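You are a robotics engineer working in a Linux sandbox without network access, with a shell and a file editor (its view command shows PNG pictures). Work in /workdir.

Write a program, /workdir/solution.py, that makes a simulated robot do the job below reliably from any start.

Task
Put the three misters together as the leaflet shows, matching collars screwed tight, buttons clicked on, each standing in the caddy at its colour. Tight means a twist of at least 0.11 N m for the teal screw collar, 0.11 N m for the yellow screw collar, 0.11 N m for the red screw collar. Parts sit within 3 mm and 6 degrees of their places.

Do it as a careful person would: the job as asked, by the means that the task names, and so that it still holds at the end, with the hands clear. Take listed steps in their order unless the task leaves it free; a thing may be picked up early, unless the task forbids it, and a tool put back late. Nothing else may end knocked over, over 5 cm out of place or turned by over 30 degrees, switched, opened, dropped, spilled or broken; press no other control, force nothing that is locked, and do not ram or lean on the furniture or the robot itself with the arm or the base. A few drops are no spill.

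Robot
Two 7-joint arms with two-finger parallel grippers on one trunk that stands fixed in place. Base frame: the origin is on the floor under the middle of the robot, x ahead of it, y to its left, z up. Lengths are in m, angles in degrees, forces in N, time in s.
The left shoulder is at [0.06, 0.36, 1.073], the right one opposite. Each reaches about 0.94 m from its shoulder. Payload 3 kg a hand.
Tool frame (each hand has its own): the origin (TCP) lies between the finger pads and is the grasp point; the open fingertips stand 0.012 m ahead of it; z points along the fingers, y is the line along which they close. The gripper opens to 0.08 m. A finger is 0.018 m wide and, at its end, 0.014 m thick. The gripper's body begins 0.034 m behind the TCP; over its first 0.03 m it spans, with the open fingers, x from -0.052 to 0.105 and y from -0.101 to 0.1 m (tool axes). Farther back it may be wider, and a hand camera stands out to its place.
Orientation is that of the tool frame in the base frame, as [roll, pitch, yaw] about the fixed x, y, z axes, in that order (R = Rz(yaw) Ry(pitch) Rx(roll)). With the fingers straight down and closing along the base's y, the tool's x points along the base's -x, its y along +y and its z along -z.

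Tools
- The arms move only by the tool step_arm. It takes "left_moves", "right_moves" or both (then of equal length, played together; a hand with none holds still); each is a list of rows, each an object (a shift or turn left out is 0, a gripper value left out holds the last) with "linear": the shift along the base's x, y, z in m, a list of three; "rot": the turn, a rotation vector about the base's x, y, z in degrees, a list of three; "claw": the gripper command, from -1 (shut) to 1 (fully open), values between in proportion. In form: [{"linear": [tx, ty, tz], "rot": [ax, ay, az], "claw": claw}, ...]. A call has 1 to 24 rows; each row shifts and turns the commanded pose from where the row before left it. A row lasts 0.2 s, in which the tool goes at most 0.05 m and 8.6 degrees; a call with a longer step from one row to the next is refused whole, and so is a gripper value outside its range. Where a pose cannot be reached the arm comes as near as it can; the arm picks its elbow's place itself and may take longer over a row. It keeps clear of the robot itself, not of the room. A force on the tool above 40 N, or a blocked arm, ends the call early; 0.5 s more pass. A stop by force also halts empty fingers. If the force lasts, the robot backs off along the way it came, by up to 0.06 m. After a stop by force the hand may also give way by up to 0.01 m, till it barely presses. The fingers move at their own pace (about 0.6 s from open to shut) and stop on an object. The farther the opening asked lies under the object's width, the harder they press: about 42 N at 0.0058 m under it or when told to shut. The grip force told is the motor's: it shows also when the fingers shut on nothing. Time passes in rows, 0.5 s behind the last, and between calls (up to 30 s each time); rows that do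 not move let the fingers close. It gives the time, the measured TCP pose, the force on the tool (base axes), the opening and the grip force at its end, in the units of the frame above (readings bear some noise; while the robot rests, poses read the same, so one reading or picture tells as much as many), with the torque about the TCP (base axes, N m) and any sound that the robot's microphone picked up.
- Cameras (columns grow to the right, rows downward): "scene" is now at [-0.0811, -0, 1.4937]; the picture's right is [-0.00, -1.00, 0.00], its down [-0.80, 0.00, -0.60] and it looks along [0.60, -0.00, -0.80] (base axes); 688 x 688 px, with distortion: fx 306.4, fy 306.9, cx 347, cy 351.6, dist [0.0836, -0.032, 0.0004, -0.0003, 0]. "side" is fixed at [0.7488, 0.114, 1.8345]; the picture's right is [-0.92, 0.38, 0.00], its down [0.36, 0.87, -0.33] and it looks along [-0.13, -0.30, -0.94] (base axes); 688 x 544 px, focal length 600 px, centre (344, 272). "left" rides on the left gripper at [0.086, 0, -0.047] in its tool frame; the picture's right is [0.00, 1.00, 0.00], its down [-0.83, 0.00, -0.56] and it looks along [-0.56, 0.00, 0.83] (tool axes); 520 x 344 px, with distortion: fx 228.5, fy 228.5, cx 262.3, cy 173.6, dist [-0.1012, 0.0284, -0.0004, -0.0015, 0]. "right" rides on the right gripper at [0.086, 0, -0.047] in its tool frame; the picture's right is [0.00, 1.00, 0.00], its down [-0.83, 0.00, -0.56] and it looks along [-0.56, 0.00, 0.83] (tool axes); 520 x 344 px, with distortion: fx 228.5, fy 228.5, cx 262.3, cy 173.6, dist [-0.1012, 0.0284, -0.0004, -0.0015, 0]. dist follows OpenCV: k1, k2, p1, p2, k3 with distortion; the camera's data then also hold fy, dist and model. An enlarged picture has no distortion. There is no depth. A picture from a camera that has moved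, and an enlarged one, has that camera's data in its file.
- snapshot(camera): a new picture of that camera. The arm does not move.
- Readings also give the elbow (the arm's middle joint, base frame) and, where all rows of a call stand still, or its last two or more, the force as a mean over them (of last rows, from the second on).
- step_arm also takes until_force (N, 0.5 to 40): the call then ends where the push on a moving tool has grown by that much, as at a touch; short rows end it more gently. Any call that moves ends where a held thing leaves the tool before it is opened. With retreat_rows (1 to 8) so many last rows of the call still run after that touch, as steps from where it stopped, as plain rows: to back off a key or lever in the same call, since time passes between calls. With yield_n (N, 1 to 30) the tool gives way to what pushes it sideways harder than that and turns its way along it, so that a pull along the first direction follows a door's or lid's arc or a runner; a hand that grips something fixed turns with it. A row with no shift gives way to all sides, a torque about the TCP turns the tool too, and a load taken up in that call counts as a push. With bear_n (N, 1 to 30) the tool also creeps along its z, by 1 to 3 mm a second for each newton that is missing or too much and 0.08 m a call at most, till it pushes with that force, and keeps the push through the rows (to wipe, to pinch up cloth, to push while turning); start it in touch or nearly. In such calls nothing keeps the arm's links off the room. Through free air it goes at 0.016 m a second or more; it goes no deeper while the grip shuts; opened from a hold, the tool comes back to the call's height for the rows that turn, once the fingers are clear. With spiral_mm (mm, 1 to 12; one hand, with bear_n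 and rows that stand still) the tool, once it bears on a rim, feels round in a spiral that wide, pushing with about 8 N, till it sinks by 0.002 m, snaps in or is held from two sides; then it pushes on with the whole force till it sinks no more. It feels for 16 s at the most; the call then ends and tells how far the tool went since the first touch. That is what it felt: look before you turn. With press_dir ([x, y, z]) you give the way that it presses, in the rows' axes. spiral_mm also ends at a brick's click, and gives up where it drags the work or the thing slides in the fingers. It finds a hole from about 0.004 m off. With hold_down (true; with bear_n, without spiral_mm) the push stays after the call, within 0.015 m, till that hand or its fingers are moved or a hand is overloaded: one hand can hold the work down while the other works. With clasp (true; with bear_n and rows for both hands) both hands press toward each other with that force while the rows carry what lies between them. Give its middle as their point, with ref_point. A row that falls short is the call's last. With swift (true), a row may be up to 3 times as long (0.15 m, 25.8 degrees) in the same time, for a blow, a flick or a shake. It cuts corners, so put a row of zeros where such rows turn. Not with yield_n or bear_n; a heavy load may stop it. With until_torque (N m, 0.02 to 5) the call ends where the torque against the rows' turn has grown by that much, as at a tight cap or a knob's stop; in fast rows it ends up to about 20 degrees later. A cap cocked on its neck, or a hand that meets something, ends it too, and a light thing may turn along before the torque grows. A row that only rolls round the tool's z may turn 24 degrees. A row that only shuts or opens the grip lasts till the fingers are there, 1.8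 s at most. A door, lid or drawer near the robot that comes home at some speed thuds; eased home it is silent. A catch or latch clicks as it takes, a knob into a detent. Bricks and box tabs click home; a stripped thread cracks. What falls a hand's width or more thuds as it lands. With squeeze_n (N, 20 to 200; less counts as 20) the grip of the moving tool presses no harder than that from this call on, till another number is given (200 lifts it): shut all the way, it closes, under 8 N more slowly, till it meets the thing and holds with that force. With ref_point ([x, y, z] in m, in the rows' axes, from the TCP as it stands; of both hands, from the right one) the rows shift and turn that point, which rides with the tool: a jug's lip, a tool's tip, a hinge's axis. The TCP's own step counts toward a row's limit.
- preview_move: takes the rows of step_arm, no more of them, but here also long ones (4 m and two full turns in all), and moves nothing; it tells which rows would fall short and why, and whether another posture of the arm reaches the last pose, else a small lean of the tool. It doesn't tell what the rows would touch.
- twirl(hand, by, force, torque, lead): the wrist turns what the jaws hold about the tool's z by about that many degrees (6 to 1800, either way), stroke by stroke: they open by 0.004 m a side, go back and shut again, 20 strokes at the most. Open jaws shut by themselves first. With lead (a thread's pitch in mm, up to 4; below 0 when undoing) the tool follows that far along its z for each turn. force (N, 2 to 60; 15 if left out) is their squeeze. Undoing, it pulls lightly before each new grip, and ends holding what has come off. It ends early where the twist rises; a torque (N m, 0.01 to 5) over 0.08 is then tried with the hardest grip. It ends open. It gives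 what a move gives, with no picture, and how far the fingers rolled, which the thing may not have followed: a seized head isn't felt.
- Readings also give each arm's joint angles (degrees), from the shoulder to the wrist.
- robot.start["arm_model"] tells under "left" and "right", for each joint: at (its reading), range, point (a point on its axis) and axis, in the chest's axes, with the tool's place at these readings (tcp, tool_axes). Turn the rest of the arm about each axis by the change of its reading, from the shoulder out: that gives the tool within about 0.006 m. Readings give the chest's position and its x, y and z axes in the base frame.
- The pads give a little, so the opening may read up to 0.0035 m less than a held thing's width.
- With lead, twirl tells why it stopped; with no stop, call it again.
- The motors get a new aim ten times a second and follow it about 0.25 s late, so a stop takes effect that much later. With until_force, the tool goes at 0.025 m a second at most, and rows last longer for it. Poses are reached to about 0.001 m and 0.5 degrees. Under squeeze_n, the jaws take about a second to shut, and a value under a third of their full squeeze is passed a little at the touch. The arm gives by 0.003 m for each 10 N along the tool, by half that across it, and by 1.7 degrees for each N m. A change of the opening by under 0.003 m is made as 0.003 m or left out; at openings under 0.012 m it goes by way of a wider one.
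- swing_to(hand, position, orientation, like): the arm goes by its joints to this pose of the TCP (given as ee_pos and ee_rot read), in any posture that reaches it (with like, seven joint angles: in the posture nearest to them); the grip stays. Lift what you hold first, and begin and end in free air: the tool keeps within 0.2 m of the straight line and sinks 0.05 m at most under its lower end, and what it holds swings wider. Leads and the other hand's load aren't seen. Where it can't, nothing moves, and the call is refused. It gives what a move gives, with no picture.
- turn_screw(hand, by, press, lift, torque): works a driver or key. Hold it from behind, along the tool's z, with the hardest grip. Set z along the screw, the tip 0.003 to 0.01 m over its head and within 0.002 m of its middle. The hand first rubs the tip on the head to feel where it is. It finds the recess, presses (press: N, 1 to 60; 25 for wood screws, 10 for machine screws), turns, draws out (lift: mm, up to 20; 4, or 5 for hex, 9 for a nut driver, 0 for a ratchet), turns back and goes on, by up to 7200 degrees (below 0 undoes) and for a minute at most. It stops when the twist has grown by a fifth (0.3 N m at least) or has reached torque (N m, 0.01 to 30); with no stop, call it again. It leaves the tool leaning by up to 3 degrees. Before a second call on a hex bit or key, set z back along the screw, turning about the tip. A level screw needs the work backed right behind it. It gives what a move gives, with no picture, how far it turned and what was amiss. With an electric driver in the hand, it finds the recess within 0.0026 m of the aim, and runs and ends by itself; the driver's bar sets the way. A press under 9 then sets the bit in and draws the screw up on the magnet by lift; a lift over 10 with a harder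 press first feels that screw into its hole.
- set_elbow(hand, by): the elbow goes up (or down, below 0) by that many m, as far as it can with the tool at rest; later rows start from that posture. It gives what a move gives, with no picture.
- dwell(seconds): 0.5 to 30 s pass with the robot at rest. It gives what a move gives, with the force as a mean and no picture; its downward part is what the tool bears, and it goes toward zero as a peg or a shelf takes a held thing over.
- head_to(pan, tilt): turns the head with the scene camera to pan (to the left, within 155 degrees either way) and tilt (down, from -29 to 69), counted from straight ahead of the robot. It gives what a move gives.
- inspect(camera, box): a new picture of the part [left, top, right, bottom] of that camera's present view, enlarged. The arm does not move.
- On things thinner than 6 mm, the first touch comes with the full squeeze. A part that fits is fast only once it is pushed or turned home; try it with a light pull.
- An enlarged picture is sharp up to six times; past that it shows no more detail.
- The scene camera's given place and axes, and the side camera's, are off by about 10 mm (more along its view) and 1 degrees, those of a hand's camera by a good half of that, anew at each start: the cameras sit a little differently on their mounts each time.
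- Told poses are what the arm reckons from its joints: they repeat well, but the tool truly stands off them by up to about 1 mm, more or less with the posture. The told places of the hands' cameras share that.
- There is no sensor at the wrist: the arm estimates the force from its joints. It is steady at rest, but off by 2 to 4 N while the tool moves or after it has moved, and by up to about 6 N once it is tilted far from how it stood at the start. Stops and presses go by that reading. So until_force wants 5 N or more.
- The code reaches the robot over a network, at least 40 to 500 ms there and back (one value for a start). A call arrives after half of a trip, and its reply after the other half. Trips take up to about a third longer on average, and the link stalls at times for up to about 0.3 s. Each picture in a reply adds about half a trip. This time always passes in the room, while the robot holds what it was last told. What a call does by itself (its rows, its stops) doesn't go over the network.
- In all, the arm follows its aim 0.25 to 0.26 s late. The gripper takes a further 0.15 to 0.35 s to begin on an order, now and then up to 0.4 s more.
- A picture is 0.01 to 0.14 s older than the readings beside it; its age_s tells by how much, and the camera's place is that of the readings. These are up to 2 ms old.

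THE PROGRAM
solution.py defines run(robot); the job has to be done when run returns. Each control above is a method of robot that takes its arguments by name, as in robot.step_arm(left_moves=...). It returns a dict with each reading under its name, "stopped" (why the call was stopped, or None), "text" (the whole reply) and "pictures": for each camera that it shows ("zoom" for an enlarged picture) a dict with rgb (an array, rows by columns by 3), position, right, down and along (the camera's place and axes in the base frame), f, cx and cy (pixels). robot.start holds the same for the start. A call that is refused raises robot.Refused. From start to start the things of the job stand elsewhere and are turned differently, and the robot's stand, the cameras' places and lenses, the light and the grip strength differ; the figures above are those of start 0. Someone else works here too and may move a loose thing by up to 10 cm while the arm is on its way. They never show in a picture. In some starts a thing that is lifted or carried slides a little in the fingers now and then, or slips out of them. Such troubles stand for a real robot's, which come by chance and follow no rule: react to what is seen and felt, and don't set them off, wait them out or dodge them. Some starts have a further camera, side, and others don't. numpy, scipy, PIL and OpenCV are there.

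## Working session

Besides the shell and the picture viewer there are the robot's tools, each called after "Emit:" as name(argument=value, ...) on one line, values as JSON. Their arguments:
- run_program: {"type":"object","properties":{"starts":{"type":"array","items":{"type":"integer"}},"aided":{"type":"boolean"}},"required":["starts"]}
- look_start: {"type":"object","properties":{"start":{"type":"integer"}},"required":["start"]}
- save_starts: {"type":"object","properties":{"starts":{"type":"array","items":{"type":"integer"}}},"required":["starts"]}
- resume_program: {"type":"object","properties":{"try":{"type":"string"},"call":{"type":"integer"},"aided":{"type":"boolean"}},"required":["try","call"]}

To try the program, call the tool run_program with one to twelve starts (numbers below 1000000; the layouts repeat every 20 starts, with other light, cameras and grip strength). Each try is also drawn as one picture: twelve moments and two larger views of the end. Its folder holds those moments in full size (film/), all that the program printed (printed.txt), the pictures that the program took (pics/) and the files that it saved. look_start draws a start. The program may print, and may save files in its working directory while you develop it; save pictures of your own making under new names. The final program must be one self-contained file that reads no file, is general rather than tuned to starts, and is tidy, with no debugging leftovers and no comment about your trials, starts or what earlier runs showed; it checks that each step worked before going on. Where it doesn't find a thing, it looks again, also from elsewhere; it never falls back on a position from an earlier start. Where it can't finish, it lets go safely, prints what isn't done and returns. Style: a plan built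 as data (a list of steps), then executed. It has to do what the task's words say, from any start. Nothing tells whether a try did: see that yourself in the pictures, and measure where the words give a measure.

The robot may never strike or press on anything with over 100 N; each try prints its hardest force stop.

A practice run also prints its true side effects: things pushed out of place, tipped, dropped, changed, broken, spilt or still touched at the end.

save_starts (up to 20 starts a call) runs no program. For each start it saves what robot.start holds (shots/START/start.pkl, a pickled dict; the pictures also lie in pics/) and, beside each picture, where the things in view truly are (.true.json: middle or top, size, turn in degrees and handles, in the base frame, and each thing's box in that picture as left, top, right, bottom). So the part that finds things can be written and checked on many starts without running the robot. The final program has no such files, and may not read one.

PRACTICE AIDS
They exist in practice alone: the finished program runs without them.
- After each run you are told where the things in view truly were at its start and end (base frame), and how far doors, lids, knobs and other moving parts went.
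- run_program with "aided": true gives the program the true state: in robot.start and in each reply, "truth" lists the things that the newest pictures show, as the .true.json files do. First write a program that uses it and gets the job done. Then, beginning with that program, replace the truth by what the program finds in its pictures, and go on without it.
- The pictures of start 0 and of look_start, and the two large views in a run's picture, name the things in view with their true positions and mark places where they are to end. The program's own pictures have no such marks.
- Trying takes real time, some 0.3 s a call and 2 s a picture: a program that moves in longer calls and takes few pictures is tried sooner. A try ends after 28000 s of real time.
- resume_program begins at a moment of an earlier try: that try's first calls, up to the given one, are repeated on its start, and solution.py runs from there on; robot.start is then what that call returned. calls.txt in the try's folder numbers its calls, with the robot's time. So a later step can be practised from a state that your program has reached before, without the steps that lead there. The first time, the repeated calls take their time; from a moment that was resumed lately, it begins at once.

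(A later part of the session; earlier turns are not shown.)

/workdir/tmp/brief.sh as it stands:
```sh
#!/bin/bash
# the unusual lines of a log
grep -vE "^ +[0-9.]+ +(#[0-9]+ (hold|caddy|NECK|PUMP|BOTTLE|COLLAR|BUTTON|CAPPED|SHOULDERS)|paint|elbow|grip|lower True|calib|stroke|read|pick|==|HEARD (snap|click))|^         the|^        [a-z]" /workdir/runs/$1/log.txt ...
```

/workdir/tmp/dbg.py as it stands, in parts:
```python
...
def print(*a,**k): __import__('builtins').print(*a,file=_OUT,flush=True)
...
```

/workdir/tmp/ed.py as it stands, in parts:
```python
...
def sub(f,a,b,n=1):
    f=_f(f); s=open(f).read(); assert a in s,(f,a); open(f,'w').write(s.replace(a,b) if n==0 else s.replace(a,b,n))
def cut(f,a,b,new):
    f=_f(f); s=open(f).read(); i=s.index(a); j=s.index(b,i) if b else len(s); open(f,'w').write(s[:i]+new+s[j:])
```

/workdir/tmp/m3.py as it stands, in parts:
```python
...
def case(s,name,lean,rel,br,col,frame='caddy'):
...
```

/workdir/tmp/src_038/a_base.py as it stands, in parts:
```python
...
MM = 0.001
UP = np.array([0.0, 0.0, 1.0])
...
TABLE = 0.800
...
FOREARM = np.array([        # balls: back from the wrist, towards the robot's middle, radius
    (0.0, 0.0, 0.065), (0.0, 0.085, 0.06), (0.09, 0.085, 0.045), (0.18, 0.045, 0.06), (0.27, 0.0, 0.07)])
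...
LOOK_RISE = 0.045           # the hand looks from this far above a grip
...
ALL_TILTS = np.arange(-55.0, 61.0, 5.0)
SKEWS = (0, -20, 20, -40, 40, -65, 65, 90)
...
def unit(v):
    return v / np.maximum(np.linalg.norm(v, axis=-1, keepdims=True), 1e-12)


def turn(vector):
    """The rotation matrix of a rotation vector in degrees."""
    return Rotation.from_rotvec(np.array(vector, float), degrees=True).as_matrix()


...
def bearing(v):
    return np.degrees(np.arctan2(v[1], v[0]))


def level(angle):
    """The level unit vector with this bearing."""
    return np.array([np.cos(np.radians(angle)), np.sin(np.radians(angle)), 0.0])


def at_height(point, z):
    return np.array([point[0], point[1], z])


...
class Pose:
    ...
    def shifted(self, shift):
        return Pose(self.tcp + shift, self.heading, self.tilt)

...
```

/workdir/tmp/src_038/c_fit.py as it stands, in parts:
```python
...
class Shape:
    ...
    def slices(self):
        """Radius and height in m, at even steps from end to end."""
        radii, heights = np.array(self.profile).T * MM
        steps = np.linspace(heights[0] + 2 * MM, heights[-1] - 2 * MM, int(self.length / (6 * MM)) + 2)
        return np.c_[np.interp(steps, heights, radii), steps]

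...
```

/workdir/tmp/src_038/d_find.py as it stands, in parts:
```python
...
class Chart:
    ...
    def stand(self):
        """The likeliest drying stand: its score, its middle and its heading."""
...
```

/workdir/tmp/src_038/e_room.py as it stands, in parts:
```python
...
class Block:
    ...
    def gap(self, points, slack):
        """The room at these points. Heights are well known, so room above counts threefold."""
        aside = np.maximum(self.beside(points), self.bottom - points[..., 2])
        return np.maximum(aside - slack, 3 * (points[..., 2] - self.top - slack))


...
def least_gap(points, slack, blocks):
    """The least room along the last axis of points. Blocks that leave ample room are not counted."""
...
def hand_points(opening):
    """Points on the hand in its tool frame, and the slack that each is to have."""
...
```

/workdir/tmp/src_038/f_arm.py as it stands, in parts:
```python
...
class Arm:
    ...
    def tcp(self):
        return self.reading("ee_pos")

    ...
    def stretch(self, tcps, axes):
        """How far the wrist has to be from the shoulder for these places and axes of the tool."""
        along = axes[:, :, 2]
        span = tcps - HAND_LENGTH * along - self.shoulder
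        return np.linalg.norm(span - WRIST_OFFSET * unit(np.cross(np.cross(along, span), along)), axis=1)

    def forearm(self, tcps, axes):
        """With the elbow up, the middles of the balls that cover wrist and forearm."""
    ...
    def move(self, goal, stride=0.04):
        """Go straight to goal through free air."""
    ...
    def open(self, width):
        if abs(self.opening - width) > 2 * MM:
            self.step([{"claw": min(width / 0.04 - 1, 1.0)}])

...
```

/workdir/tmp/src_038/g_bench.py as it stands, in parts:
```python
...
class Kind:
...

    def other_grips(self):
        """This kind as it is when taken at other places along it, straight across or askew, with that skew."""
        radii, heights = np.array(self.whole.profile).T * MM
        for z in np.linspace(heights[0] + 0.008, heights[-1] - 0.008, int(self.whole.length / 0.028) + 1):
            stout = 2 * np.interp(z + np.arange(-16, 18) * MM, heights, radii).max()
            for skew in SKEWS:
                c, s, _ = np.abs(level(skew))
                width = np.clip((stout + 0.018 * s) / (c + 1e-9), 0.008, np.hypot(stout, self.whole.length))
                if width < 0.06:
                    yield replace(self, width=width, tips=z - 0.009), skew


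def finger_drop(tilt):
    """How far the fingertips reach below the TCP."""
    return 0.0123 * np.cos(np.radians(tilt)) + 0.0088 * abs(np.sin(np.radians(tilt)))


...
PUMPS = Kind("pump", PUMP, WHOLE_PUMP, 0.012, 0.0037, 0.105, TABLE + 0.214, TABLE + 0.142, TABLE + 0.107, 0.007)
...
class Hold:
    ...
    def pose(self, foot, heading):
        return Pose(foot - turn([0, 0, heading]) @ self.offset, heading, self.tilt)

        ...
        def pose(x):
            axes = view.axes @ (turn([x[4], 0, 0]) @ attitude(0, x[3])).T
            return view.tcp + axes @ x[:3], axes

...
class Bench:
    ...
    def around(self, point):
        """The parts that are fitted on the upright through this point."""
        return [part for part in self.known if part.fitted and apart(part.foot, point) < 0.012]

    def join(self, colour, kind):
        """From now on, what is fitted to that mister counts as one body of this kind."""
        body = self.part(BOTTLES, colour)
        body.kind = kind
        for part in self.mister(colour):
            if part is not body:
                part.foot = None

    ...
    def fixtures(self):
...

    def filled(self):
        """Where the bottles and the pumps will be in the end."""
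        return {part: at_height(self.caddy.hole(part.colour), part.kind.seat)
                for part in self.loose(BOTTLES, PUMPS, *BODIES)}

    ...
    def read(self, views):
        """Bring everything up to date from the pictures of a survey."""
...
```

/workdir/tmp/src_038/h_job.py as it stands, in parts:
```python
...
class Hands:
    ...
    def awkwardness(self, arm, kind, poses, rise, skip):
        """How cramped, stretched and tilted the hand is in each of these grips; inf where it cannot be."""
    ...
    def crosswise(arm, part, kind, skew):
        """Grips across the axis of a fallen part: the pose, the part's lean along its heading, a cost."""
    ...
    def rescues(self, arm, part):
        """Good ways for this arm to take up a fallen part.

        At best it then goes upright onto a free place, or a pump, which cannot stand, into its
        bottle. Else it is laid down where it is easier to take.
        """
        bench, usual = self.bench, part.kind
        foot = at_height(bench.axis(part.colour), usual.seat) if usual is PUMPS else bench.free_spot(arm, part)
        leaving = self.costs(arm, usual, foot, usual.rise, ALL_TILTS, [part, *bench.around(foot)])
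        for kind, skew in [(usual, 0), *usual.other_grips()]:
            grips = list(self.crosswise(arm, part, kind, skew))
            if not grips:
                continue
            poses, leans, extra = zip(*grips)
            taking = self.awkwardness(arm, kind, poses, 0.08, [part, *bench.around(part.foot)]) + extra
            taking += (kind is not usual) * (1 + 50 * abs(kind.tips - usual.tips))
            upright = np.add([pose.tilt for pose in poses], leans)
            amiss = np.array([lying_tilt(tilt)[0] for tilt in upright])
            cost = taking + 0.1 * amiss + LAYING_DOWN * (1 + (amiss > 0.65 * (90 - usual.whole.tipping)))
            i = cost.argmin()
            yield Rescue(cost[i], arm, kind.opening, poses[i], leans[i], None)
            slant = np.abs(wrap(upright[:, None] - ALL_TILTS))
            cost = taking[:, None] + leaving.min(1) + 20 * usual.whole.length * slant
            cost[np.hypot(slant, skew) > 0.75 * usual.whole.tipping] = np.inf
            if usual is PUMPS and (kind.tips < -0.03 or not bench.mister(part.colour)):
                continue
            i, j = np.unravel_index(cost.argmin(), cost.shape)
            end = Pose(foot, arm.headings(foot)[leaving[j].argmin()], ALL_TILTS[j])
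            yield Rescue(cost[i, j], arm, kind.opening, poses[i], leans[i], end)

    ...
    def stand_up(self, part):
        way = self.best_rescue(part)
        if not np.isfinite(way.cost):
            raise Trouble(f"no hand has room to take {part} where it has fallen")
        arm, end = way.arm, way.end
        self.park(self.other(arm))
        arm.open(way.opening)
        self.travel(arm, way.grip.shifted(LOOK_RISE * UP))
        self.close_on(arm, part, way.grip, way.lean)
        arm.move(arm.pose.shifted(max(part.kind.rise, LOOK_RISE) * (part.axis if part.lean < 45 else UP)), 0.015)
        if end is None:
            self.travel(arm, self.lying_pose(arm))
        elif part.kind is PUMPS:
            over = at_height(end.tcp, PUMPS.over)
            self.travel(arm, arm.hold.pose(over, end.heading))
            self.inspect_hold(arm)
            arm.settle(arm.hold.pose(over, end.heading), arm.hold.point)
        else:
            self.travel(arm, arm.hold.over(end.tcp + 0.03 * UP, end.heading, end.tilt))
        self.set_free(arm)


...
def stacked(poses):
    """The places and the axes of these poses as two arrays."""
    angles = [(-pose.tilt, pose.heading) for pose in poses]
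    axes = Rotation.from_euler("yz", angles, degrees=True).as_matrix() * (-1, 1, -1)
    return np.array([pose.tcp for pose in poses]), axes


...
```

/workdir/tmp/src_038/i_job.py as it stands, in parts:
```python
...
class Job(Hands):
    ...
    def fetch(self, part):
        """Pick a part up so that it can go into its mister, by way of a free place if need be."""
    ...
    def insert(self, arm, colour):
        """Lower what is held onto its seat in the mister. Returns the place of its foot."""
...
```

```bash
cd /workdir; for s in 300 302 306 307 308 310 313 319; do echo "=== $s"; tmp/brief.sh 039_start$s 170 | grep -E "TODO|TEST DROP|fallen 0.[6-9]|^[a-zA-Z]|CLEARED|STOP|end$"; done
```

```text
=== 300
 0.0 TODO {('bottle', 'red'), ('button', 'red')}
 209.4 TEST DROP the red mister's bottle [ 640.8 -104.7 947.6]
stand the red bottle in the caddy: test drop
 313.7 #41-48 fallen 0.98 guess [ 641.2 -104.6 854.5] mid [ 640.6 -104.9 849.5] lean 0 bearing -114 ('red mister bottle', [0.641, -0.105, 0.849], 0)
 1250.5 TEST DROP the red mister's button [548.7 -36. 891.7]
click a button onto the red mister: test drop
 1342.1 #130-134 fallen 0.99 guess [548.1 -36.3 807.5] mid [548.8 -36.1 808.1] lean 0 bearing 105 ('spray button', [0.549, -0.036, 0.807], 0)
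All three misters are put together and stand in the caddy.
 1390.0 end
=== 302
 0.0 TODO {('collar', 'yellow'), ('pump', 'teal')}
 236.3 TEST DROP the teal mister's pump [ 504.8 25.9 1025.3]
put a pump into the teal bottle: test drop
 328.6 #45-49 fallen 0.77 guess [502.2 -16.6 810.1] mid [501.1 -18.4 808.7] lean 86 bearing -91 ('spray pump', [0.501, -0.019, 0.807], 85)
 493.6 #69-73 fallen 0.97 guess [568.6 16.8 874. ] mid [567.7 17. 874.7] lean 1 bearing 57 ('spray pump', [0.568, 0.018, 0.874], 0)
 891.4 TEST DROP the yellow mister's collar [ 655. -181.7 935.4]
start the yellow collar on its thread: test drop
 993.5 #125-132 fallen 0.98 guess [ 654.9 -182.3 809.9] mid [ 655.4 -181.5 808.3] lean 0 bearing 68 ('yellow screw collar', [0.655, -0.181, 0.808], 0)
All three misters are put together and stand in the caddy.
 1497.2 end
=== 306
 0.0 TODO {('bottle', 'teal'), ('body', 'red')}
 131.4 TEST DROP the teal mister's bottle [604.2 8.4 945.8]
stand the teal bottle in the caddy: test drop
 239.4 #33-37 fallen 0.95 guess [605.1 9. 883.3] mid [604.2 8.4 881.5] lean 0 bearing 79 ('teal mister bottle', [0.604, 0.008, 0.881], 0)
 1093.7 TEST DROP the red mister's body [604. -19.1 955.4]
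twist the red collar tight: test drop
 1203.5 #114-121 fallen 0.88 guess [537.1 -70.9 831. ] mid [536.9 -75.4 819.6] lean 90 bearing -124 ('red mister bottle', [0.544, -0.066, 0.82], 90)
 1357.9 #135-142 fallen 0.96 guess [ 478.1 -109. 860.5] mid [ 475.1 -109.8 861.7] lean 0 bearing 36 ('red mister bottle', [0.475, -0.11, 0.849], 0)
All three misters are put together and stand in the caddy.
 1564.6 end
=== 307
 0.0 TODO {('bottle', 'teal'), ('body', 'yellow')}
 138.1 TEST DROP the teal mister's bottle [ 595.5 -34.4 1019. ]
stand the teal bottle in the caddy: test drop
 238.7 #33-37 fallen 0.98 guess [693.8 -32.4 826.9] mid [696.3 -33.9 819.2] lean 90 bearing 84 ('teal mister bottle', [0.697, -0.033, 0.819], 90)
 389.7 #51-58 fallen 0.95 guess [ 520.3 -167.2 854.6] mid [ 520.4 -169.5 849.8] lean 0 bearing -157 ('teal mister bottle', [0.52, -0.169, 0.849], 0)
 1023.7 TEST DROP the yellow mister's body [560.9 25.6 954.4]
twist the yellow collar tight: test drop
 1121.7 #125-129 fallen 0.76 guess [571.2 29.9 875.3] mid [564.3 27.8 869.6] lean 1 bearing 1 ('yellow mister bottle', [0.565, 0.028, 0.857], 0)
All three misters are put together and stand in the caddy.
 1516.5 end
=== 308
 0.0 TODO {('button', 'yellow'), ('body', 'red')}
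 1267.6 TEST DROP the red mister's body [ 783.1 1.3 1017.2]
twist the red collar tight: test drop
 1444.6 #116-120 fallen 0.88 guess [803.9 188.3 833.4] mid [814.9 194.1 820.7] lean 91 bearing 10 ('red mister bottle', [0.804, 0.193, 0.819], 90)
 1613.6 #134-141 fallen 0.92 guess [ 593.4 -130.8 822.9] mid [ 591.9 -131.1 819. ] lean 90 bearing -157 ('red mister bottle', [0.603, -0.126, 0.819], 90)
 1777.6 #155-162 fallen 0.97 guess [ 667.2 -142.6 860.9] mid [ 669.9 -140.6 861.4] lean 0 bearing 57 ('red mister bottle', [0.67, -0.14, 0.849], 0)
 1805.8 STOP step_arm stopped in row 4 (right hand): the held thing left the tool; the commanded pose is now the measured one
twist the red collar tight: the right arm was stopped: stopped in row 4 (right hand): the held thing left the tool; the commanded pose is now the measured one
 1919.0 #177-184 fallen 0.97 guess [ 635.3 -110.4 862.9] mid [ 639.9 -117.1 861.7] lean 0 bearing 168 ('red mister bottle', [0.64, -0.117, 0.849], 0)
 2085.8 TEST DROP the yellow mister's button [739.6 -5.4 944.2]
click a button onto the yellow mister: test drop
 2197.4 #207-211 fallen 0.85 guess [739.2 -7.2 843.2] mid [739.3 -6.2 840.5] lean 1 bearing 176 ('spray button', [0.74, -0.006, 0.839], 0)
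All three misters are put together and stand in the caddy.
 2318.0 end
=== 310
 0.0 TODO {('body', 'teal'), ('bottle', 'red')}
 199.8 TEST DROP the red mister's bottle [ 532.4 62.7 1019.7]
stand the red bottle in the caddy: test drop
 295.9 #41-45 fallen 0.88 guess [501.4 29.8 824.7] mid [501.6 29.7 820.6] lean 91 bearing -152 ('red mister bottle', [0.501, 0.03, 0.82], 90)
 429.7 #59-66 fallen 0.97 guess [ 537.5 -144.4 819.9] mid [ 536.3 -144.2 819.4] lean 90 bearing 178 ('red mister bottle', [0.536, -0.144, 0.82], 90)
 551.9 #80-84 fallen 0.92 guess [476.1 -32. 856.8] mid [476.8 -34.8 849.8] lean 0 bearing 74 ('red mister bottle', [0.477, -0.035, 0.849], 0)
 915.9 TEST DROP the teal mister's body [ 587. -44.8 1076.1]
twist the teal collar tight: test drop
 1008.6 #133-137 fallen 0.96 guess [590.1 -44.2 861. ] mid [586.5 -44.6 861.7] lean 0 bearing 99 ('teal mister bottle', [0.587, -0.045, 0.849], 0)
All three misters are put together and stand in the caddy.
 1629.1 end
=== 313
 0.0 TODO {('button', 'red'), ('pump', 'yellow')}
 264.8 TEST DROP the yellow mister's pump [ 415.5 78.5 1020.5]
put a pump into the yellow bottle: test drop
 358.4 #49-53 fallen 0.78 guess [448. 61.2 811.6] mid [447.4 59.5 810.8] lean 90 bearing -90 ('spray pump', [0.448, 0.06, 0.81], 90)
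 549.7 #77-84 fallen 0.66 guess [ 610.8 -147.6 815.3] mid [ 624.5 -133.2 808. ] lean 85 bearing -134 ('spray pump', [0.626, -0.131, 0.807], 85)
 633.6 #93-100 fallen 0.81 guess [ 627.9 -132.4 807.7] mid [ 625.9 -131.6 807.5] lean 85 bearing -134 ('spray pump', [0.626, -0.131, 0.807], 85)
 825.8 #125-129 fallen 0.79 guess [643. -8. 812.4] mid [643.8 -9.2 807. ] lean 85 bearing 168 ('spray pump', [0.644, -0.009, 0.807], 85)
 990.4 #148-152 fallen 0.60 guess [547.9 10.7 874. ] mid [546.4 8. 873.1] lean 5 bearing 59 ('spray pump', [0.52, 0.07, 0.874], 0)
 1076.7 #163-167 fallen 0.79 guess [669.2 112.6 809.1] mid [671.1 114.7 806.4] lean 85 bearing 34 ('spray pump', [0.671, 0.115, 0.807], 85)
 1243.5 #187-191 fallen 0.99 guess [547.9 10.7 874. ] mid [548.3 10.7 874.4] lean 0 bearing 112 ('spray pump', [0.548, 0.011, 0.874], 0)
 1948.9 STOP step_arm stopped in row 3 (right hand): the held thing left the tool; the commanded pose is now the measured one
twist the red collar tight: the right arm was stopped: stopped in row 3 (right hand): the held thing left the tool; the commanded pose is now the measured one
 2039.5 #253-257 fallen 0.86 guess [574.1 -39.5 877.8] mid [578.6 -46.8 869.6] lean 1 bearing -76 ('red mister bottle', [0.579, -0.047, 0.857], 0)
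 2066.6 STOP step_arm stopped in row 1 (left hand): the held thing left the tool; the commanded pose is now the measured one
twist the red collar tight: the left arm was stopped: stopped in row 1 (left hand): the held thing left the tool; the commanded pose is now the measured one
 2155.8 #272-276 fallen 0.90 guess [573.3 -39.9 875.3] mid [578. -46.5 869.4] lean 0 bearing -54 ('red mister bottle', [0.578, -0.047, 0.857], 0)
 2349.9 TEST DROP the red mister's button [467.8 -29.6 915.7]
click a button onto the red mister: test drop
 2438.7 #302-306 fallen 0.94 guess [468. -29. 808.9] mid [467.5 -29.7 807.2] lean 0 bearing -49 ('spray button', [0.468, -0.029, 0.807], 0)
All three misters are put together and stand in the caddy.
 2487.0 end
=== 319
 0.0 TODO {('button', 'yellow'), ('bottle', 'yellow')}
 183.3 TEST DROP the yellow mister's bottle [726.5 0.6 947. ]
stand the yellow bottle in the caddy: test drop
 283.5 #37-41 fallen 0.91 guess [725.5 0.8 852.4] mid [726.1 1. 849.7] lean 0 bearing 178 ('yellow mister bottle', [0.727, 0.002, 0.849], 0)
 1284.3 TEST DROP the yellow mister's button [510. 24.9 889.1]
click a button onto the yellow mister: test drop
 1382.9 #124-128 fallen 0.87 guess [509.1 26.9 808.2] mid [509.3 26.2 807.6] lean 1 bearing 4 ('spray button', [0.51, 0.026, 0.807], 0)
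All three misters are put together and stand in the caddy.
 1477.8 end
```

```bash
cd /workdir; grep -l "fallen.*0.555, 0.184, 0.807" runs/*/log.txt; grep -l "fallen.*0.544, 0.153, 0.81" runs/*/log.txt;  grep -l "fallen.*0.412, 0.059, 0.81" runs/*/log.txt; sed -n 1,125p src/c_fit.py; tmp/brief.sh 039_start313 200 | sed -n 8,60p
```

```text
runs/026_start50/log.txt
runs/026_start51/log.txt
runs/026_start53/log.txt


# ---------------------------------------------------------------------------- outlines

def circle(radius, z, count):
    angle = np.linspace(0, 2 * np.pi, count, endpoint=False)
    return np.c_[radius * np.cos(angle), radius * np.sin(angle), np.full(count, z)]


@dataclass(frozen=True)
class Shape:
    """A round part: (radius, height) pairs in mm from the foot up, and the rims of holes in its ends.

    A shape that is cut goes on below its lowest pair, so no edge shows there.
    """
    profile: tuple
    rims: tuple = ()
    cut: bool = False

    @property
    def height(self):
        return self.profile[-1][1] * MM

    @property
    def radius(self):
        return max(r for r, _ in self.profile) * MM

    @property
    def length(self):
        return self.height - self.profile[0][1] * MM

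    @property
    def middle(self):
        return (self.height - self.length / 2) * UP

    @property
    def tipping(self):
        """The lean, in degrees, from which it no longer falls back onto its foot."""
        return np.degrees(np.arctan2(self.profile[0][0] * MM, self.length / 2))

    @property
    def shoulders(self):
        """A bottle, with what it bears, as it shows over the caddy."""
        return Shape(((self.radius / MM, 45.0), *self.profile[2:]), cut=True)

    def topped(self, height, top):
        """This shape with another standing on it at that height."""
        below = (pair for pair in self.profile if pair[1] * MM < height + 1e-6)
        return Shape((*below, *raised(top.profile, height / MM)))

    def rings(self):
        return np.array([circle(r * MM, z * MM, 48) for r, z in self.profile])

    def slices(self):
        """Radius and height in m, at even steps from end to end."""
        radii, heights = np.array(self.profile).T * MM
        steps = np.linspace(heights[0] + 2 * MM, heights[-1] - 2 * MM, int(self.length / (6 * MM)) + 2)
        return np.c_[np.interp(steps, heights, radii), steps]

    def mask(self, view, foot, axes):
        mask = np.zeros(view.open.shape, np.float32)
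        rings = np.round(view.project(foot + self.rings() @ axes.T) * 16).astype(np.int32)
        for pair in zip(rings, rings[1:]):
            cv2.fillConvexPoly(mask, cv2.convexHull(np.vstack(pair)), 1.0, shift=4)
        return mask

    def outline(self, view, foot, axes):
        """Points and tangents of the edges that show in the view, in the part's own frame."""
        eye = (view.eye - foot) @ axes
        points = [np.vstack([circle(r * MM, z * MM, int(4 * r) + 6) for r, z in self.profile[self.cut:]])]
        tangents = [np.cross(UP, points[0])]
        profile = np.array(self.profile) * MM
        for (r0, z0), (r1, z1) in zip(profile, profile[1:]):
            if z1 - z0 < 2 * MM:
                continue
            slope = (r1 - r0) / (z1 - z0)
            cosine = (r0 + slope * (eye[2] - z0)) / max(np.hypot(*eye[:2]), 1e-6)
            for side in (-1, 1) if abs(cosine) < 1 else ():
                out = level(bearing(eye) + side * np.degrees(np.arccos(cosine)))
                z = np.linspace(z0, z1, min(int((z1 - z0) / MM / 1.2) + 2, 24))[1:-1, None]
                points.append((r0 + slope * (z - z0)) * out + z * UP)
                tangents.append(np.tile(slope * out + UP, (len(z), 1)))
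        points, tangents = np.vstack(points), unit(np.vstack(tangents))
        pixels, normals = image_edges(view, foot + points @ axes.T, tangents @ axes.T)
        mask = self.mask(view, foot, axes)
        free = np.minimum(sample(mask, pixels + 1.6 * normals), sample(mask, pixels - 1.6 * normals))
        points, tangents = points[free < 0.3], tangents[free < 0.3]
        for r, z in self.rims:
            if eye[2] > z * MM > 0 or eye[2] < z == 0:
                rim = circle(r * MM, z * MM, 48)
                points, tangents = np.vstack([points, rim]), np.vstack([tangents, unit(np.cross(UP, rim))])
        return points, tangents


def raised(profile, by):
    return tuple((r, z + by) for r, z in profile)


SHOULDER = ((20.0, 73.4), (17.5, 79.0), (11.0, 84.0))
STEM = ((6.0, 14.5), (5.1, 15.8), (2.5, 15.8), (2.5, 22.5), (1.55, 23.9))
BOTTLE = Shape(((19.0, 0), (20.0, 1.0), *SHOULDER, (11.0, 99.0)))
NECK = BOTTLE.shoulders
PUMP = Shape(((10.5, 0), (10.5, 2.0), (6.0, 2.0), *STEM))
WHOLE_PUMP = Shape(((1.5, -90.0), (1.5, -28.0), (5.5, -24.0), (5.5, 0), *PUMP.profile))
COLLAR = Shape(((14.5, 0), (14.5, 15.5), (13.0, 17.0)), rims=((11.7, 0), (7.0, 17.0)))
BUTTON = Shape(((7.95, 0), (7.95, 14.6), (7.35, 15.2)), rims=((2.7, 0),))


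def capped(pump_height):
    """A collar with the stem of a pump whose flange lies this far above the collar's foot."""
    return Shape((*COLLAR.profile, (6.0, 17.0), *raised(STEM, pump_height / MM)))


CAPPED = capped(0.012)
MISTER = Shape((*BOTTLE.profile[:-1], (11.0, 87.0), *raised(CAPPED.profile, 87.0)))


def image_edges(view, points, tangents, correction=None):
    pixels = view.project(points, correction)
    along = unit(view.project(points + 0.2 * MM * tangents, correction) - pixels)
    return pixels, np.c_[along[:, 1], -along[:, 0]]


def best_shift(view, pixels, normals, reach):
    """The shift of an outline in the picture that lays it on the most edges."""
 326.9 LOST the yellow mister's pump [ 415.5 78.6 1020.6] [79.4, 80.2]
 358.4 #49-53 fallen 0.78 guess [448. 61.2 811.6] mid [447.4 59.5 810.8] lean 90 bearing -90 ('spray pump', [0.448, 0.06, 0.81], 90)
 358.4 rescue right 39.0 open 40 at 21 grip [447.5 5.7 821.1] h 70 t 30 lean -90 end None
 358.4 rescue left 38.5 open 40 at 20 grip [447.5 6.3 820.9] h -110 t -25 lean 90 end None
 358.4 rescue right 38.7 open 40 at 20 grip [447.5 6.3 817.6] h 70 t 25 lean -90 end None
 358.4 rescue left 39.0 open 40 at 20 grip [447.5 6.3 820.9] h -110 t -25 lean 90 end None
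 396.9 LOST the yellow mister's pump [ 582.5 -169.9 830.9] [11.0, 80.2]
 460.6 LOST the yellow mister's pump [ 582.5 -169.9 830.9] [80.2, 80.2]
 490.7 #67-71 fallen 0.45 guess [452.5 132.5 867. ] mid [447.9 130.7 855.2] lean 7 bearing 21 ('spray pump', [0.484, 0.166, 0.867], 0)
 515.0 #72-76 fallen 0.56 guess [547.9 10.7 874. ] mid [547.2 7.9 873.4] lean 5 bearing 72 ('spray pump', [0.52, 0.07, 0.874], 0)
 549.7 #77-84 fallen 0.66 guess [ 610.8 -147.6 815.3] mid [ 624.5 -133.2 808. ] lean 85 bearing -134 ('spray pump', [0.626, -0.131, 0.807], 85)
 591.1 #85-92 fallen 0.27 guess [ 717.3 -193.9 843.6] mid [ 731.5 -187.9 814.1] lean 87 bearing -72 ('spray pump', [0.626, -0.131, 0.807], 85)
 633.6 #93-100 fallen 0.81 guess [ 627.9 -132.4 807.7] mid [ 625.9 -131.6 807.5] lean 85 bearing -134 ('spray pump', [0.626, -0.131, 0.807], 85)
 633.6 rescue right 7.6 open 23 at 18 grip [ 590.4 -168. 817.7] h 46 t 30 lean -85 end (array([547.9, 10.7, 907. ]), 'h 192 t -55')
 633.6 rescue left 7.2 open 23 at 19 grip [ 590.2 -168.2 817.8] h -134 t -35 lean 85 end (array([547.9, 10.7, 907. ]), 'h -31 t 50')
 633.6 rescue right 7.5 open 23 at 18 grip [ 590.4 -168. 817.7] h 46 t 30 lean -85 end (array([547.9, 10.7, 907. ]), 'h 202 t -55')
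 633.6 rescue left 7.2 open 23 at 18 grip [ 590.8 -167.6 817.6] h -134 t -25 lean 85 end (array([547.9, 10.7, 907. ]), 'h -141 t 60')
 649.7 SWING right [ 26 -54 -31 133 -25 95 3] [ -5 -44 -13 135 -9 88 -15]
 675.6 LOST the yellow mister's pump [ 552.2 13.5 1031.8] [80.2, 11.0]
 679.3 HEARD thud
 742.8 LOST the yellow mister's pump [ 552.2 13.5 1031.8] [80.2, 80.2]
 776.7 #115-119 fallen 0.48 guess [452.5 132.5 867. ] mid [446.8 131.2 855.2] lean 8 bearing 12 ('spray pump', [0.484, 0.166, 0.867], 0)
 801.0 #120-124 fallen 0.48 guess [547.9 10.7 874. ] mid [559.7 11.4 863.9] lean 177 bearing -96 ('spray pump', [0.52, 0.07, 0.874], 0)
 825.8 #125-129 fallen 0.79 guess [643. -8. 812.4] mid [643.8 -9.2 807. ] lean 85 bearing 168 ('spray pump', [0.644, -0.009, 0.807], 85)
 825.8 rescue right 37.3 open 22 at -32 grip [644. -9.2 815.7] h 168 t 5 lean 85 end None
 825.8 rescue left 36.9 open 22 at -32 grip [644. -9.2 815.7] h -192 t 5 lean 85 end None
 825.8 rescue right 37.3 open 22 at -32 grip [644. -9.2 815.7] h 168 t 5 lean 85 end None
 825.8 rescue left 37.1 open 22 at -32 grip [644. -9.2 816.3] h -192 t 10 lean 85 end None
 865.4 LOST the yellow mister's pump [670.2 115.6 834.7] [80.2, 8.7]
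 878.5 SWING left [ 24 -53 -31 133 -24 94 2] [ -5 -44 -13 135 -9 88 -15]
 931.8 LOST the yellow mister's pump [670.2 115.6 834.7] [80.2, 80.2]
 964.9 #143-147 fallen 0.46 guess [452.5 132.5 867. ] mid [447.9 130.9 854.8] lean 7 bearing 18 ('spray pump', [0.484, 0.166, 0.867], 0)
 990.4 #148-152 fallen 0.60 guess [547.9 10.7 874. ] mid [546.4 8. 873.1] lean 5 bearing 59 ('spray pump', [0.52, 0.07, 0.874], 0)
 1018.4 #153-157 fallen 0.35 guess [942.5 22.9 805.1] mid [957.7 17.1 805.9] lean 92 bearing -59 ('spray pump', [0.671, 0.115, 0.807], 85)
 1048.5 #158-162 fallen 0.56 guess [691.5 127.2 811.7] mid [675.2 117.6 806.9] lean 84 bearing 34 ('spray pump', [0.671, 0.115, 0.807], 85)
 1076.7 #163-167 fallen 0.79 guess [669.2 112.6 809.1] mid [671.1 114.7 806.4] lean 85 bearing 34 ('spray pump', [0.671, 0.115, 0.807], 85)
 1076.7 rescue right 33.9 open 23 at 13 grip [708.5 140.3 820.2] h 34 t 15 lean 85 end None
 1076.7 rescue left 7.0 open 23 at 19 grip [713. 143.4 817.7] h -146 t 30 lean -85 end (array([547.9, 10.7, 907. ]), 'h -131 t -55')
 1076.7 rescue right 34.2 open 23 at 13 grip [708.5 140.3 816.4] h 214 t -10 lean -85 end None
 1076.7 rescue left 7.0 open 23 at 19 grip [713. 143.4 817.7] h -146 t 30 lean -85 end (array([547.9, 10.7, 907. ]), 'h -101 t -55')
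 1113.0 LOST the yellow mister's pump [ 546.9 5.3 1033.1] [80.2, 11.0]
 1129.6 SWING left [ 24 -53 -30 133 -24 95 2] [ -5 -44 -13 134 -9 88 -15]
 1184.9 LOST the yellow mister's pump [ 546.9 5.3 1033.1] [80.2, 80.2]
 1216.1 #182-186 fallen 0.34 guess [452.5 132.5 867. ] mid [448.9 125.8 852.7] lean 91 bearing -2 ('spray pump', [0.484, 0.166, 0.867], 0)
 1243.5 #187-191 fallen 0.99 guess [547.9 10.7 874. ] mid [548.3 10.7 874.4] lean 0 bearing 112 ('spray pump', [0.548, 0.011, 0.874], 0)
 1551.7 twist [30 48] rel -131 rel -138 hand -10
 1752.6 twist [20 32] rel -177 rel 176 hand -11
 1948.9 STOP step_arm stopped in row 3 (right hand): the held thing left the tool; the commanded pose is now the measured one
twist the red collar tight: the right arm was stopped: stopped in row 3 (right hand): the held thing left the tool; the commanded pose is now the measured one
 1948.9 joints right [ 32 17 -1 113 0 49 -45] [577.8 -46.1 954.8] h 76 t 0
 1948.9 joints left [-11 -43 -9 134 -6 88 -18] [ 350. 499.5 1221. ] h -0 t -0
 1948.9 LOST the red mister's body [577.8 -46.1 954.8] [0.0, 79.4]
 2009.1 LOST the red mister's body [577.8 -46.1 954.8] [80.2, 79.4]
```

```bash
cd /workdir; awk '$1>=633 && $1<=680' runs/039_start313/log.txt | grep -v rescue | cut -c1-200;  grep -A4 "675.6 LOST" runs/039_start313/log.txt | cut -c1-200; awk '$1>=1076 && $1<=1114' runs/039_start313/log.txt | grep -v rescue | cut -c1-200; grep -A4 "1113.0 LOST" runs/039_start313/log.txt | cut -c1-200; awk '$2>=655 && $2<=685' runs/039_start313/calls.txt; ls runs/039_start313 | head; for r in 039_start302 039_start315; do grep -B3 -A4 "LOST.*pump.*\[[0-9.]*, 1[01]\.[0-9]\]\|LOST.*pump.*\[1[01]\.[0-9], " runs/$r/log.txt | grep -v rescue | cut -c1-200; done
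```

```text
  633.6   #93-100 fallen 0.81 guess [ 627.9 -132.4  807.7] mid [ 625.9 -131.6  807.5] lean 85 bearing -134 ('spray pump', [0.626, -0.131, 0.807], 85)
  643.4   elbow right [ 44  12 -18  89  17 105  26] [ 44  12 -18  89  17 105  26]
  649.7   SWING right [ 26 -54 -31 133 -25  95   3] [ -5 -44 -13 135  -9  88 -15]
  663.3   grip left 11.0 [  5.3   0.  -17.9] F 31
  666.4   elbow left [ 37  49  20  69 -42  72 -66] [ 44  47   8  69 -33  69 -69]
  671.9   #101 hold pump 0.61 [  5.3   0.  -17.9] d [-0.2  0.1  0. ] dtilt -0.7 z 1014.3 true spray pump d [-2.3 -2.1] z [0.923, 1.039] tilt 4
  675.6 LOST the yellow mister's pump [ 552.2   13.5 1031.8] [80.2, 11.0]
  679.3 HEARD thud
  675.6 LOST the yellow mister's pump [ 552.2   13.5 1031.8] [80.2, 11.0]
        spray pump [520.  70. 874.] [0.817, 0.931] 0
        spray pump [545.   8. 981.] [0.923, 1.038] 4
        spray pump [484. 166. 867.] [0.81, 0.924] 0
  679.3 HEARD thud
 1076.7   #163-167 fallen 0.79 guess [669.2 112.6 809.1] mid [671.1 114.7 806.4] lean 85 bearing 34 ('spray pump', [0.671, 0.115, 0.807], 85)
 1087.1   elbow left [ 46  25 -25  72  18 115  15] [ 46  25 -25  72  18 115  15]
 1101.8   grip left 11.0 [ -6.7   0.  -18.5] F 31
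 1109.7   #168 hold pump 1.00 [ -6.7   0.  -18.5] d [ 1.3 -0.2 -0.4] dtilt -0.8 z 1012.9 true spray pump d [-0.5  0.7] z [0.923, 1.038] tilt 1
 1113.0 LOST the yellow mister's pump [ 546.9    5.3 1033.1] [80.2, 11.0]
 1113.0 LOST the yellow mister's pump [ 546.9    5.3 1033.1] [80.2, 11.0]
        spray pump [520.  70. 874.] [0.817, 0.931] 0
        spray pump [548.  12. 982.] [0.924, 1.039] 1
        spray pump [484. 166. 867.] [0.81, 0.924] 0
 1124.2   elbow left [ 62  36 -16  85 -33  95 -46] [ 62  37 -16  85 -33  95 -46]
463 655.9 s step_arm
464 656.6 s step_arm
465 659.0 s step_arm
466 659.8 s step_arm
467 660.6 s step_arm
468 661.3 s step_arm
469 662.1 s step_arm
470 663.3 s step_arm
471 665.2 s step_arm
472 666.4 s set_elbow
473 667.9 s step_arm
474 670.8 s step_arm
475 671.9 s dwell
476 672.0 s inspect
477 673.0 s step_arm
478 674.0 s step_arm
479 674.8 s step_arm
480 675.6 s step_arm
481 675.6 s snapshot
482 677.3 s step_arm
483 678.3 s step_arm
484 679.3 s step_arm
485 680.4 s set_elbow
486 685.0 s step_arm
calls.txt
film
film.png
log.pkl
log.txt
pics
printed.txt
solution.py
  352.1   grip left 10.9 [  4.7   0.  -18.8] F 32
  355.0   elbow left [ 41  46  17  74 -35 102 -26] [ 41  46  17  74 -35 102 -26]
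  361.1   #50 hold pump 0.59 [  4.7   0.  -18.8] d [-0.2  0.   0. ] dtilt -0.7 z 1014.5 true spray pump d [-0.9 -1.5] z [0.924, 1.039] tilt 1
  364.6 LOST the teal mister's pump [ 572.2   20.6 1033.2] [80.0, 10.9]
        spray pump [568.  17. 982.] [0.924, 1.039] 1
        spray pump [479.  69. 867.] [0.81, 0.924] 0
        spray pump [509. 103. 867.] [0.81, 0.924] 0
  376.7   elbow left [  -4   30   33   97   21   73 -120] [   7   27   19   96   28   76 -125]
  399.9   grip left 10.6 [  7.4  -0.  -17.7] F 42
  408.7   #50 hold pump 0.75 [  7.4  -0.  -17.7] d [ 0.3 -0.1 -0.1] dtilt -1.6 z 1014.2 true spray pump d [-0.3 -0. ] z [0.924, 1.038] tilt 2
  414.5 LOST the teal mister's pump [ 644.2   66.5 1031.8] [79.8, 10.6]
        spray pump [640.  60. 980.] [0.923, 1.038] 1
        spray pump [494. 222. 811.] [0.79, 0.831] 99
        spray pump [541. 190. 813.] [0.795, 0.83] 94
  427.1   elbow left [  -2   37   19   88   43   81 -123] [  -2   37   19   88   43   81 -123]
```

```bash
cd /workdir; python - <<'E'
import sys; sys.path.insert(0,'tmp')
from ed import *
cut('src/g_bench.py','    def other_grips(self):','\n\ndef finger_drop','''    def other_grips(self):
        """This kind as it is when taken elsewhere along it, straight across or askew: (kind, skew, cost)."""
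        radii, heights = np.array(self.whole.profile).T * MM
        count = int(self.whole.length / 0.028) + 1
        places = [(z, 1) for z in np.linspace(heights[0] + 0.008, heights[-1] - 0.008, count)]
        if count > 1:
            places += [(z, 12) for z in (heights[0] - 0.002, heights[-1] + 0.003)]
        for (z, cost), skew in itertools.product(places, SKEWS):
            stout = 2 * np.interp(z + np.arange(-16, 18) * MM, heights, radii).max()
            c, s, _ = np.abs(level(skew))
            width = np.clip((stout + 0.018 * s) / (c + 1e-9), 0.008, np.hypot(stout, self.whole.length))
            if width < 0.06:
                yield replace(self, width=width, tips=z - 0.009), skew, cost + 50 * abs(z - 0.009 - self.tips)
''')
sub('src/g_bench.py','''    def filled(self):''','''    def pull_for(self, part):
        """The shift along its axis that brings a lying part out from under the stand or the easel."""
        spine = part.foot + part.kind.whole.slices()[:, 1:] * part.axis
        lifted = np.vstack([spine + z * UP for z in (0.03, 0.06, 0.09)])
        pulls = np.outer(sorted(np.arange(-20, 21) * 5 * MM, key=abs), level(bearing(part.axis)))
        pull = pulls[np.argmax(least_gap(pulls[:, None] + lifted, 0.0, self.fixtures()) > 0)]
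        return (pull + 0.01 * unit(pull)) * (part.lean > 45)

    def filled(self):''')
sub('src/h_job.py','''        for kind, skew in [(usual, 0), *usual.other_grips()]:
''','''        leaving += 3 * (usual is PUMPS) * (ALL_TILTS[:, None] > 30)     # the camera would not see the tube's end
        pull, skip = bench.pull_for(part), [part, *bench.around(part.foot)]
        for kind, skew, unusual in [(usual, 0, 0), *usual.other_grips()]:
''')
sub('src/h_job.py','''            taking = self.awkwardness(arm, kind, poses, 0.08, [part, *bench.around(part.foot)]) + extra
            taking += (kind is not usual) * (1 + 50 * abs(kind.tips - usual.tips))
''','''            taking = self.awkwardness(arm, kind, poses, 0.08, skip) + extra + unusual
            if pull.any():
                taking += self.awkwardness(arm, kind, [pose.shifted(pull + 0.02 * UP) for pose in poses], 0.08, skip)
''')
sub('src/h_job.py','''        arm.move(arm.pose.shifted(max(part.kind.rise, LOOK_RISE) * (part.axis if part.lean < 45 else UP)), 0.015)
''','''        pull = self.bench.pull_for(part)
        rise = max(part.kind.rise, LOOK_RISE) * (part.axis if part.lean < 45 else UP)
        for shift in (0.02 * UP, pull, rise) if pull.any() else (rise,):
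            arm.move(arm.pose.shifted(shift), 0.015)
''')
E
tmp/build.sh; cat > tmp/t1.py <<'E'
import sys; sys.argv=sys.argv[:1]
exec(open('tmp/m3.py').read())
for s,xy,br,lean,col in [(4,(.5707,.19),48,85,'teal'),(10,(.555,.184),52,85,'teal'),(11,(.5437,.153),-66,90,'teal'),(13,(.412,.059),-118,90,'teal'),(13,(.4474,.0595),-90,90,'yellow'),(15,(.5254,.0317),-87,90,'teal')]:
    j,part,ok=case(s,'pump',lean,np.array(xy),br-90,col,'base'); t0=time.time()
    rs=turn([0,0,-j.bench.stand[1]])@(at_height(xy,TABLE)-j.bench.stand[0])
    print(s,ok,'stand',rs[:2],round(bearing(part.axis)-j.bench.stand[1]),'pull',j.bench.pull_for(part),end=' ')
    try: j.fetch(part); res='ok'
    except Trouble as e: res=str(e)
    print(' | '.join(out),res,'%.0fs'%(time.time()-t0))
E
python tmp/t1.py
```

```text
2434 solution.py
4 False stand [ 0.022 -0.043] -87 pull [ 0.037 -0.033  0.   ] infr@19 t-50 lay no hand has room to take the teal mister's pump where it has fallen 8s
10 True stand [ 0.105 -0.032] -80 pull [ 0. -0.  0.] 37r@17 t0 lay | 6l@18 t29→-55 ok 9s
11 False stand [ 0.01  -0.032] -198 pull [ 0.037  0.016 -0.   ] infr@13 t-15 lay no hand has room to take the teal mister's pump where it has fallen 10s
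13 False stand [-0.081 -0.023] 107 pull [-0.  0.  0.] 27r@33 t-45→45 ok 4s
13 False stand [-0.055 -0.048] -225 pull [-0. -0.  0.] 55r@33 t-45 lay | 6l@18 t29→-55 ok 10s
15 True stand [-0.097 -0.039] -237 pull [-0. -0.  0.] 11r@19 t-45→45 ok 4s
```

```bash
cd /workdir; sed -i 's/br-90/br/' tmp/t1.py; python tmp/t1.py
```

```text
4 True stand [ 0.022 -0.043] 3 pull [0. 0. 0.] infr@19 t-55 lay no hand has room to take the teal mister's pump where it has fallen 5s
10 True stand [ 0.105 -0.032] 10 pull [0. 0. 0.] 35l@17 t0 lay | 6l@18 t29→-55 ok 9s
11 False stand [ 0.01  -0.032] -108 pull [ 0.024 -0.055  0.   ] move yellow body | move red body | 32l@32 t-30→60 ok 31s
13 False stand [-0.081 -0.023] -163 pull [-0.031 -0.057  0.   ] 15r@-3 t-45→45 ok 7s
13 False stand [-0.055 -0.048] -135 pull [ 0.    -0.035  0.   ] 39r@20 t25 lay | 6r@18 t29→-55 ok 12s
15 False stand [-0.097 -0.039] -147 pull [ 0.002 -0.04   0.   ] 12l@17 t-30→60 ok 6s
```

```bash
cd /workdir; cat > tmp/t2.py <<'E'
import sys; sys.argv=sys.argv[:1]
exec(open('tmp/m3.py').read())
j,part,ok=case(4,'pump',85,np.array((.5707,.19)),48,'teal','base'); b=j.bench
B=b.fixtures(); names=['easel']*(len(B)-4)+['pail','caddy','base','top']
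for kind,skew,cost in part.kind.other_grips():
  if kind.tips<.012 or abs(skew)>20: continue
  for arm in j.arms:
    G=list(j.crosswise(arm,part,kind,skew))
    if not G: continue
    poses,leans,extra=zip(*G); t,a=stacked(poses); own,slack=hand_points(kind.opening); P=t[:,None]+own@a.transpose(0,2,1); F=arm.forearm(t,a); st=arm.stretch(t,a)
    R=np.array([[bl.gap(P[:,:48],slack[:48]).min(1),bl.gap(P[:,48:],slack[48:]).min(1),bl.gap(F,FOREARM[:,2]).min(1)] for bl in B[-4:]]); m=R.min((0,1))
    for k in np.argsort(-m)[:3]: print(arm.side,skew,round(kind.tips,3),poses[k].tcp.round(3),round(poses[k].heading),round(poses[k].tilt),'str %.3f'%st[k],{n:(R[i,:,k]*1e3).astype(int).tolist() for i,n in enumerate(names[-4:])})
E
python tmp/t2.py
```

```text
right 0 0.018 [0.614 0.239 0.821] 48 -35 str 0.863 {'pail': [126, 21, 138], 'caddy': [17, 43, 432], 'base': [0, 59, 492], 'top': [-2, 3, 228]}
right 0 0.018 [0.614 0.239 0.816] 48 -35 str 0.863 {'pail': [126, 7, 124], 'caddy': [17, 33, 418], 'base': [-1, 45, 478], 'top': [-2, 0, 214]}
right 0 0.018 [0.614 0.239 0.818] 48 -35 str 0.863 {'pail': [126, 12, 128], 'caddy': [17, 38, 422], 'base': [0, 49, 482], 'top': [-2, 0, 218]}
left 0 0.018 [0.614 0.239 0.816] 48 -35 str 0.556 {'pail': [126, 7, 99], 'caddy': [17, 33, 393], 'base': [-1, 45, 453], 'top': [-2, 0, 189]}
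left 0 0.018 [0.614 0.238 0.821] 48 -30 str 0.543 {'pail': [128, 29, 123], 'caddy': [17, 41, 417], 'base': [1, 64, 477], 'top': [-2, 0, 213]}
left 0 0.018 [0.614 0.239 0.821] 48 -35 str 0.555 {'pail': [126, 21, 113], 'caddy': [17, 43, 407], 'base': [0, 59, 467], 'top': [-2, 3, 203]}
right -20 0.018 [0.614 0.239 0.821] 28 -35 str 0.856 {'pail': [114, 31, 131], 'caddy': [8, 18, 425], 'base': [6, 59, 485], 'top': [0, 5, 221]}
right -20 0.018 [0.615 0.239 0.821] 28 -40 str 0.875 {'pail': [112, 16, 116], 'caddy': [8, 16, 410], 'base': [6, 49, 470], 'top': [0, 12, 206]}
right -20 0.018 [0.615 0.239 0.818] 28 -40 str 0.875 {'pail': [112, 12, 106], 'caddy': [8, 9, 400], 'base': [6, 44, 460], 'top': [0, 2, 196]}
left -20 0.018 [0.614 0.239 0.821] 28 -35 str 0.587 {'pail': [114, 31, 125], 'caddy': [8, 18, 419], 'base': [6, 59, 479], 'top': [0, 5, 215]}
left -20 0.018 [0.615 0.239 0.818] 28 -40 str 0.603 {'pail': [112, 12, 100], 'caddy': [8, 9, 394], 'base': [6, 44, 454], 'top': [0, 2, 190]}
left -20 0.018 [0.615 0.239 0.821] 28 -40 str 0.603 {'pail': [112, 16, 110], 'caddy': [8, 16, 404], 'base': [6, 49, 464], 'top': [0, 12, 200]}
right 20 0.018 [0.614 0.239 0.816] 68 -35 str 0.855 {'pail': [129, 7, 85], 'caddy': [22, 43, 379], 'base': [-2, 45, 439], 'top': [-2, -7, 175]}
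right 20 0.018 [0.614 0.239 0.818] 68 -35 str 0.855 {'pail': [129, 12, 90], 'caddy': [22, 43, 384], 'base': [-2, 49, 444], 'top': [-2, -7, 180]}
right 20 0.018 [0.614 0.239 0.821] 68 -35 str 0.855 {'pail': [129, 22, 99], 'caddy': [22, 47, 393], 'base': [-2, 51, 453], 'top': [-2, -7, 189]}
left 20 0.018 [0.611 0.234 0.816] -112 -20 str 0.474 {'pail': [144, 75, 149], 'caddy': [14, 6, 315], 'base': [-2, 66, 375], 'top': [-2, -7, 111]}
left 20 0.018 [0.611 0.234 0.817] -112 -20 str 0.474 {'pail': [144, 75, 149], 'caddy': [14, 11, 320], 'base': [-2, 71, 380], 'top': [-2, -7, 116]}
left 20 0.018 [0.611 0.234 0.821] -112 -20 str 0.473 {'pail': [144, 75, 149], 'caddy': [19, 21, 329], 'base': [-2, 81, 389], 'top': [-2, -7, 125]}
```

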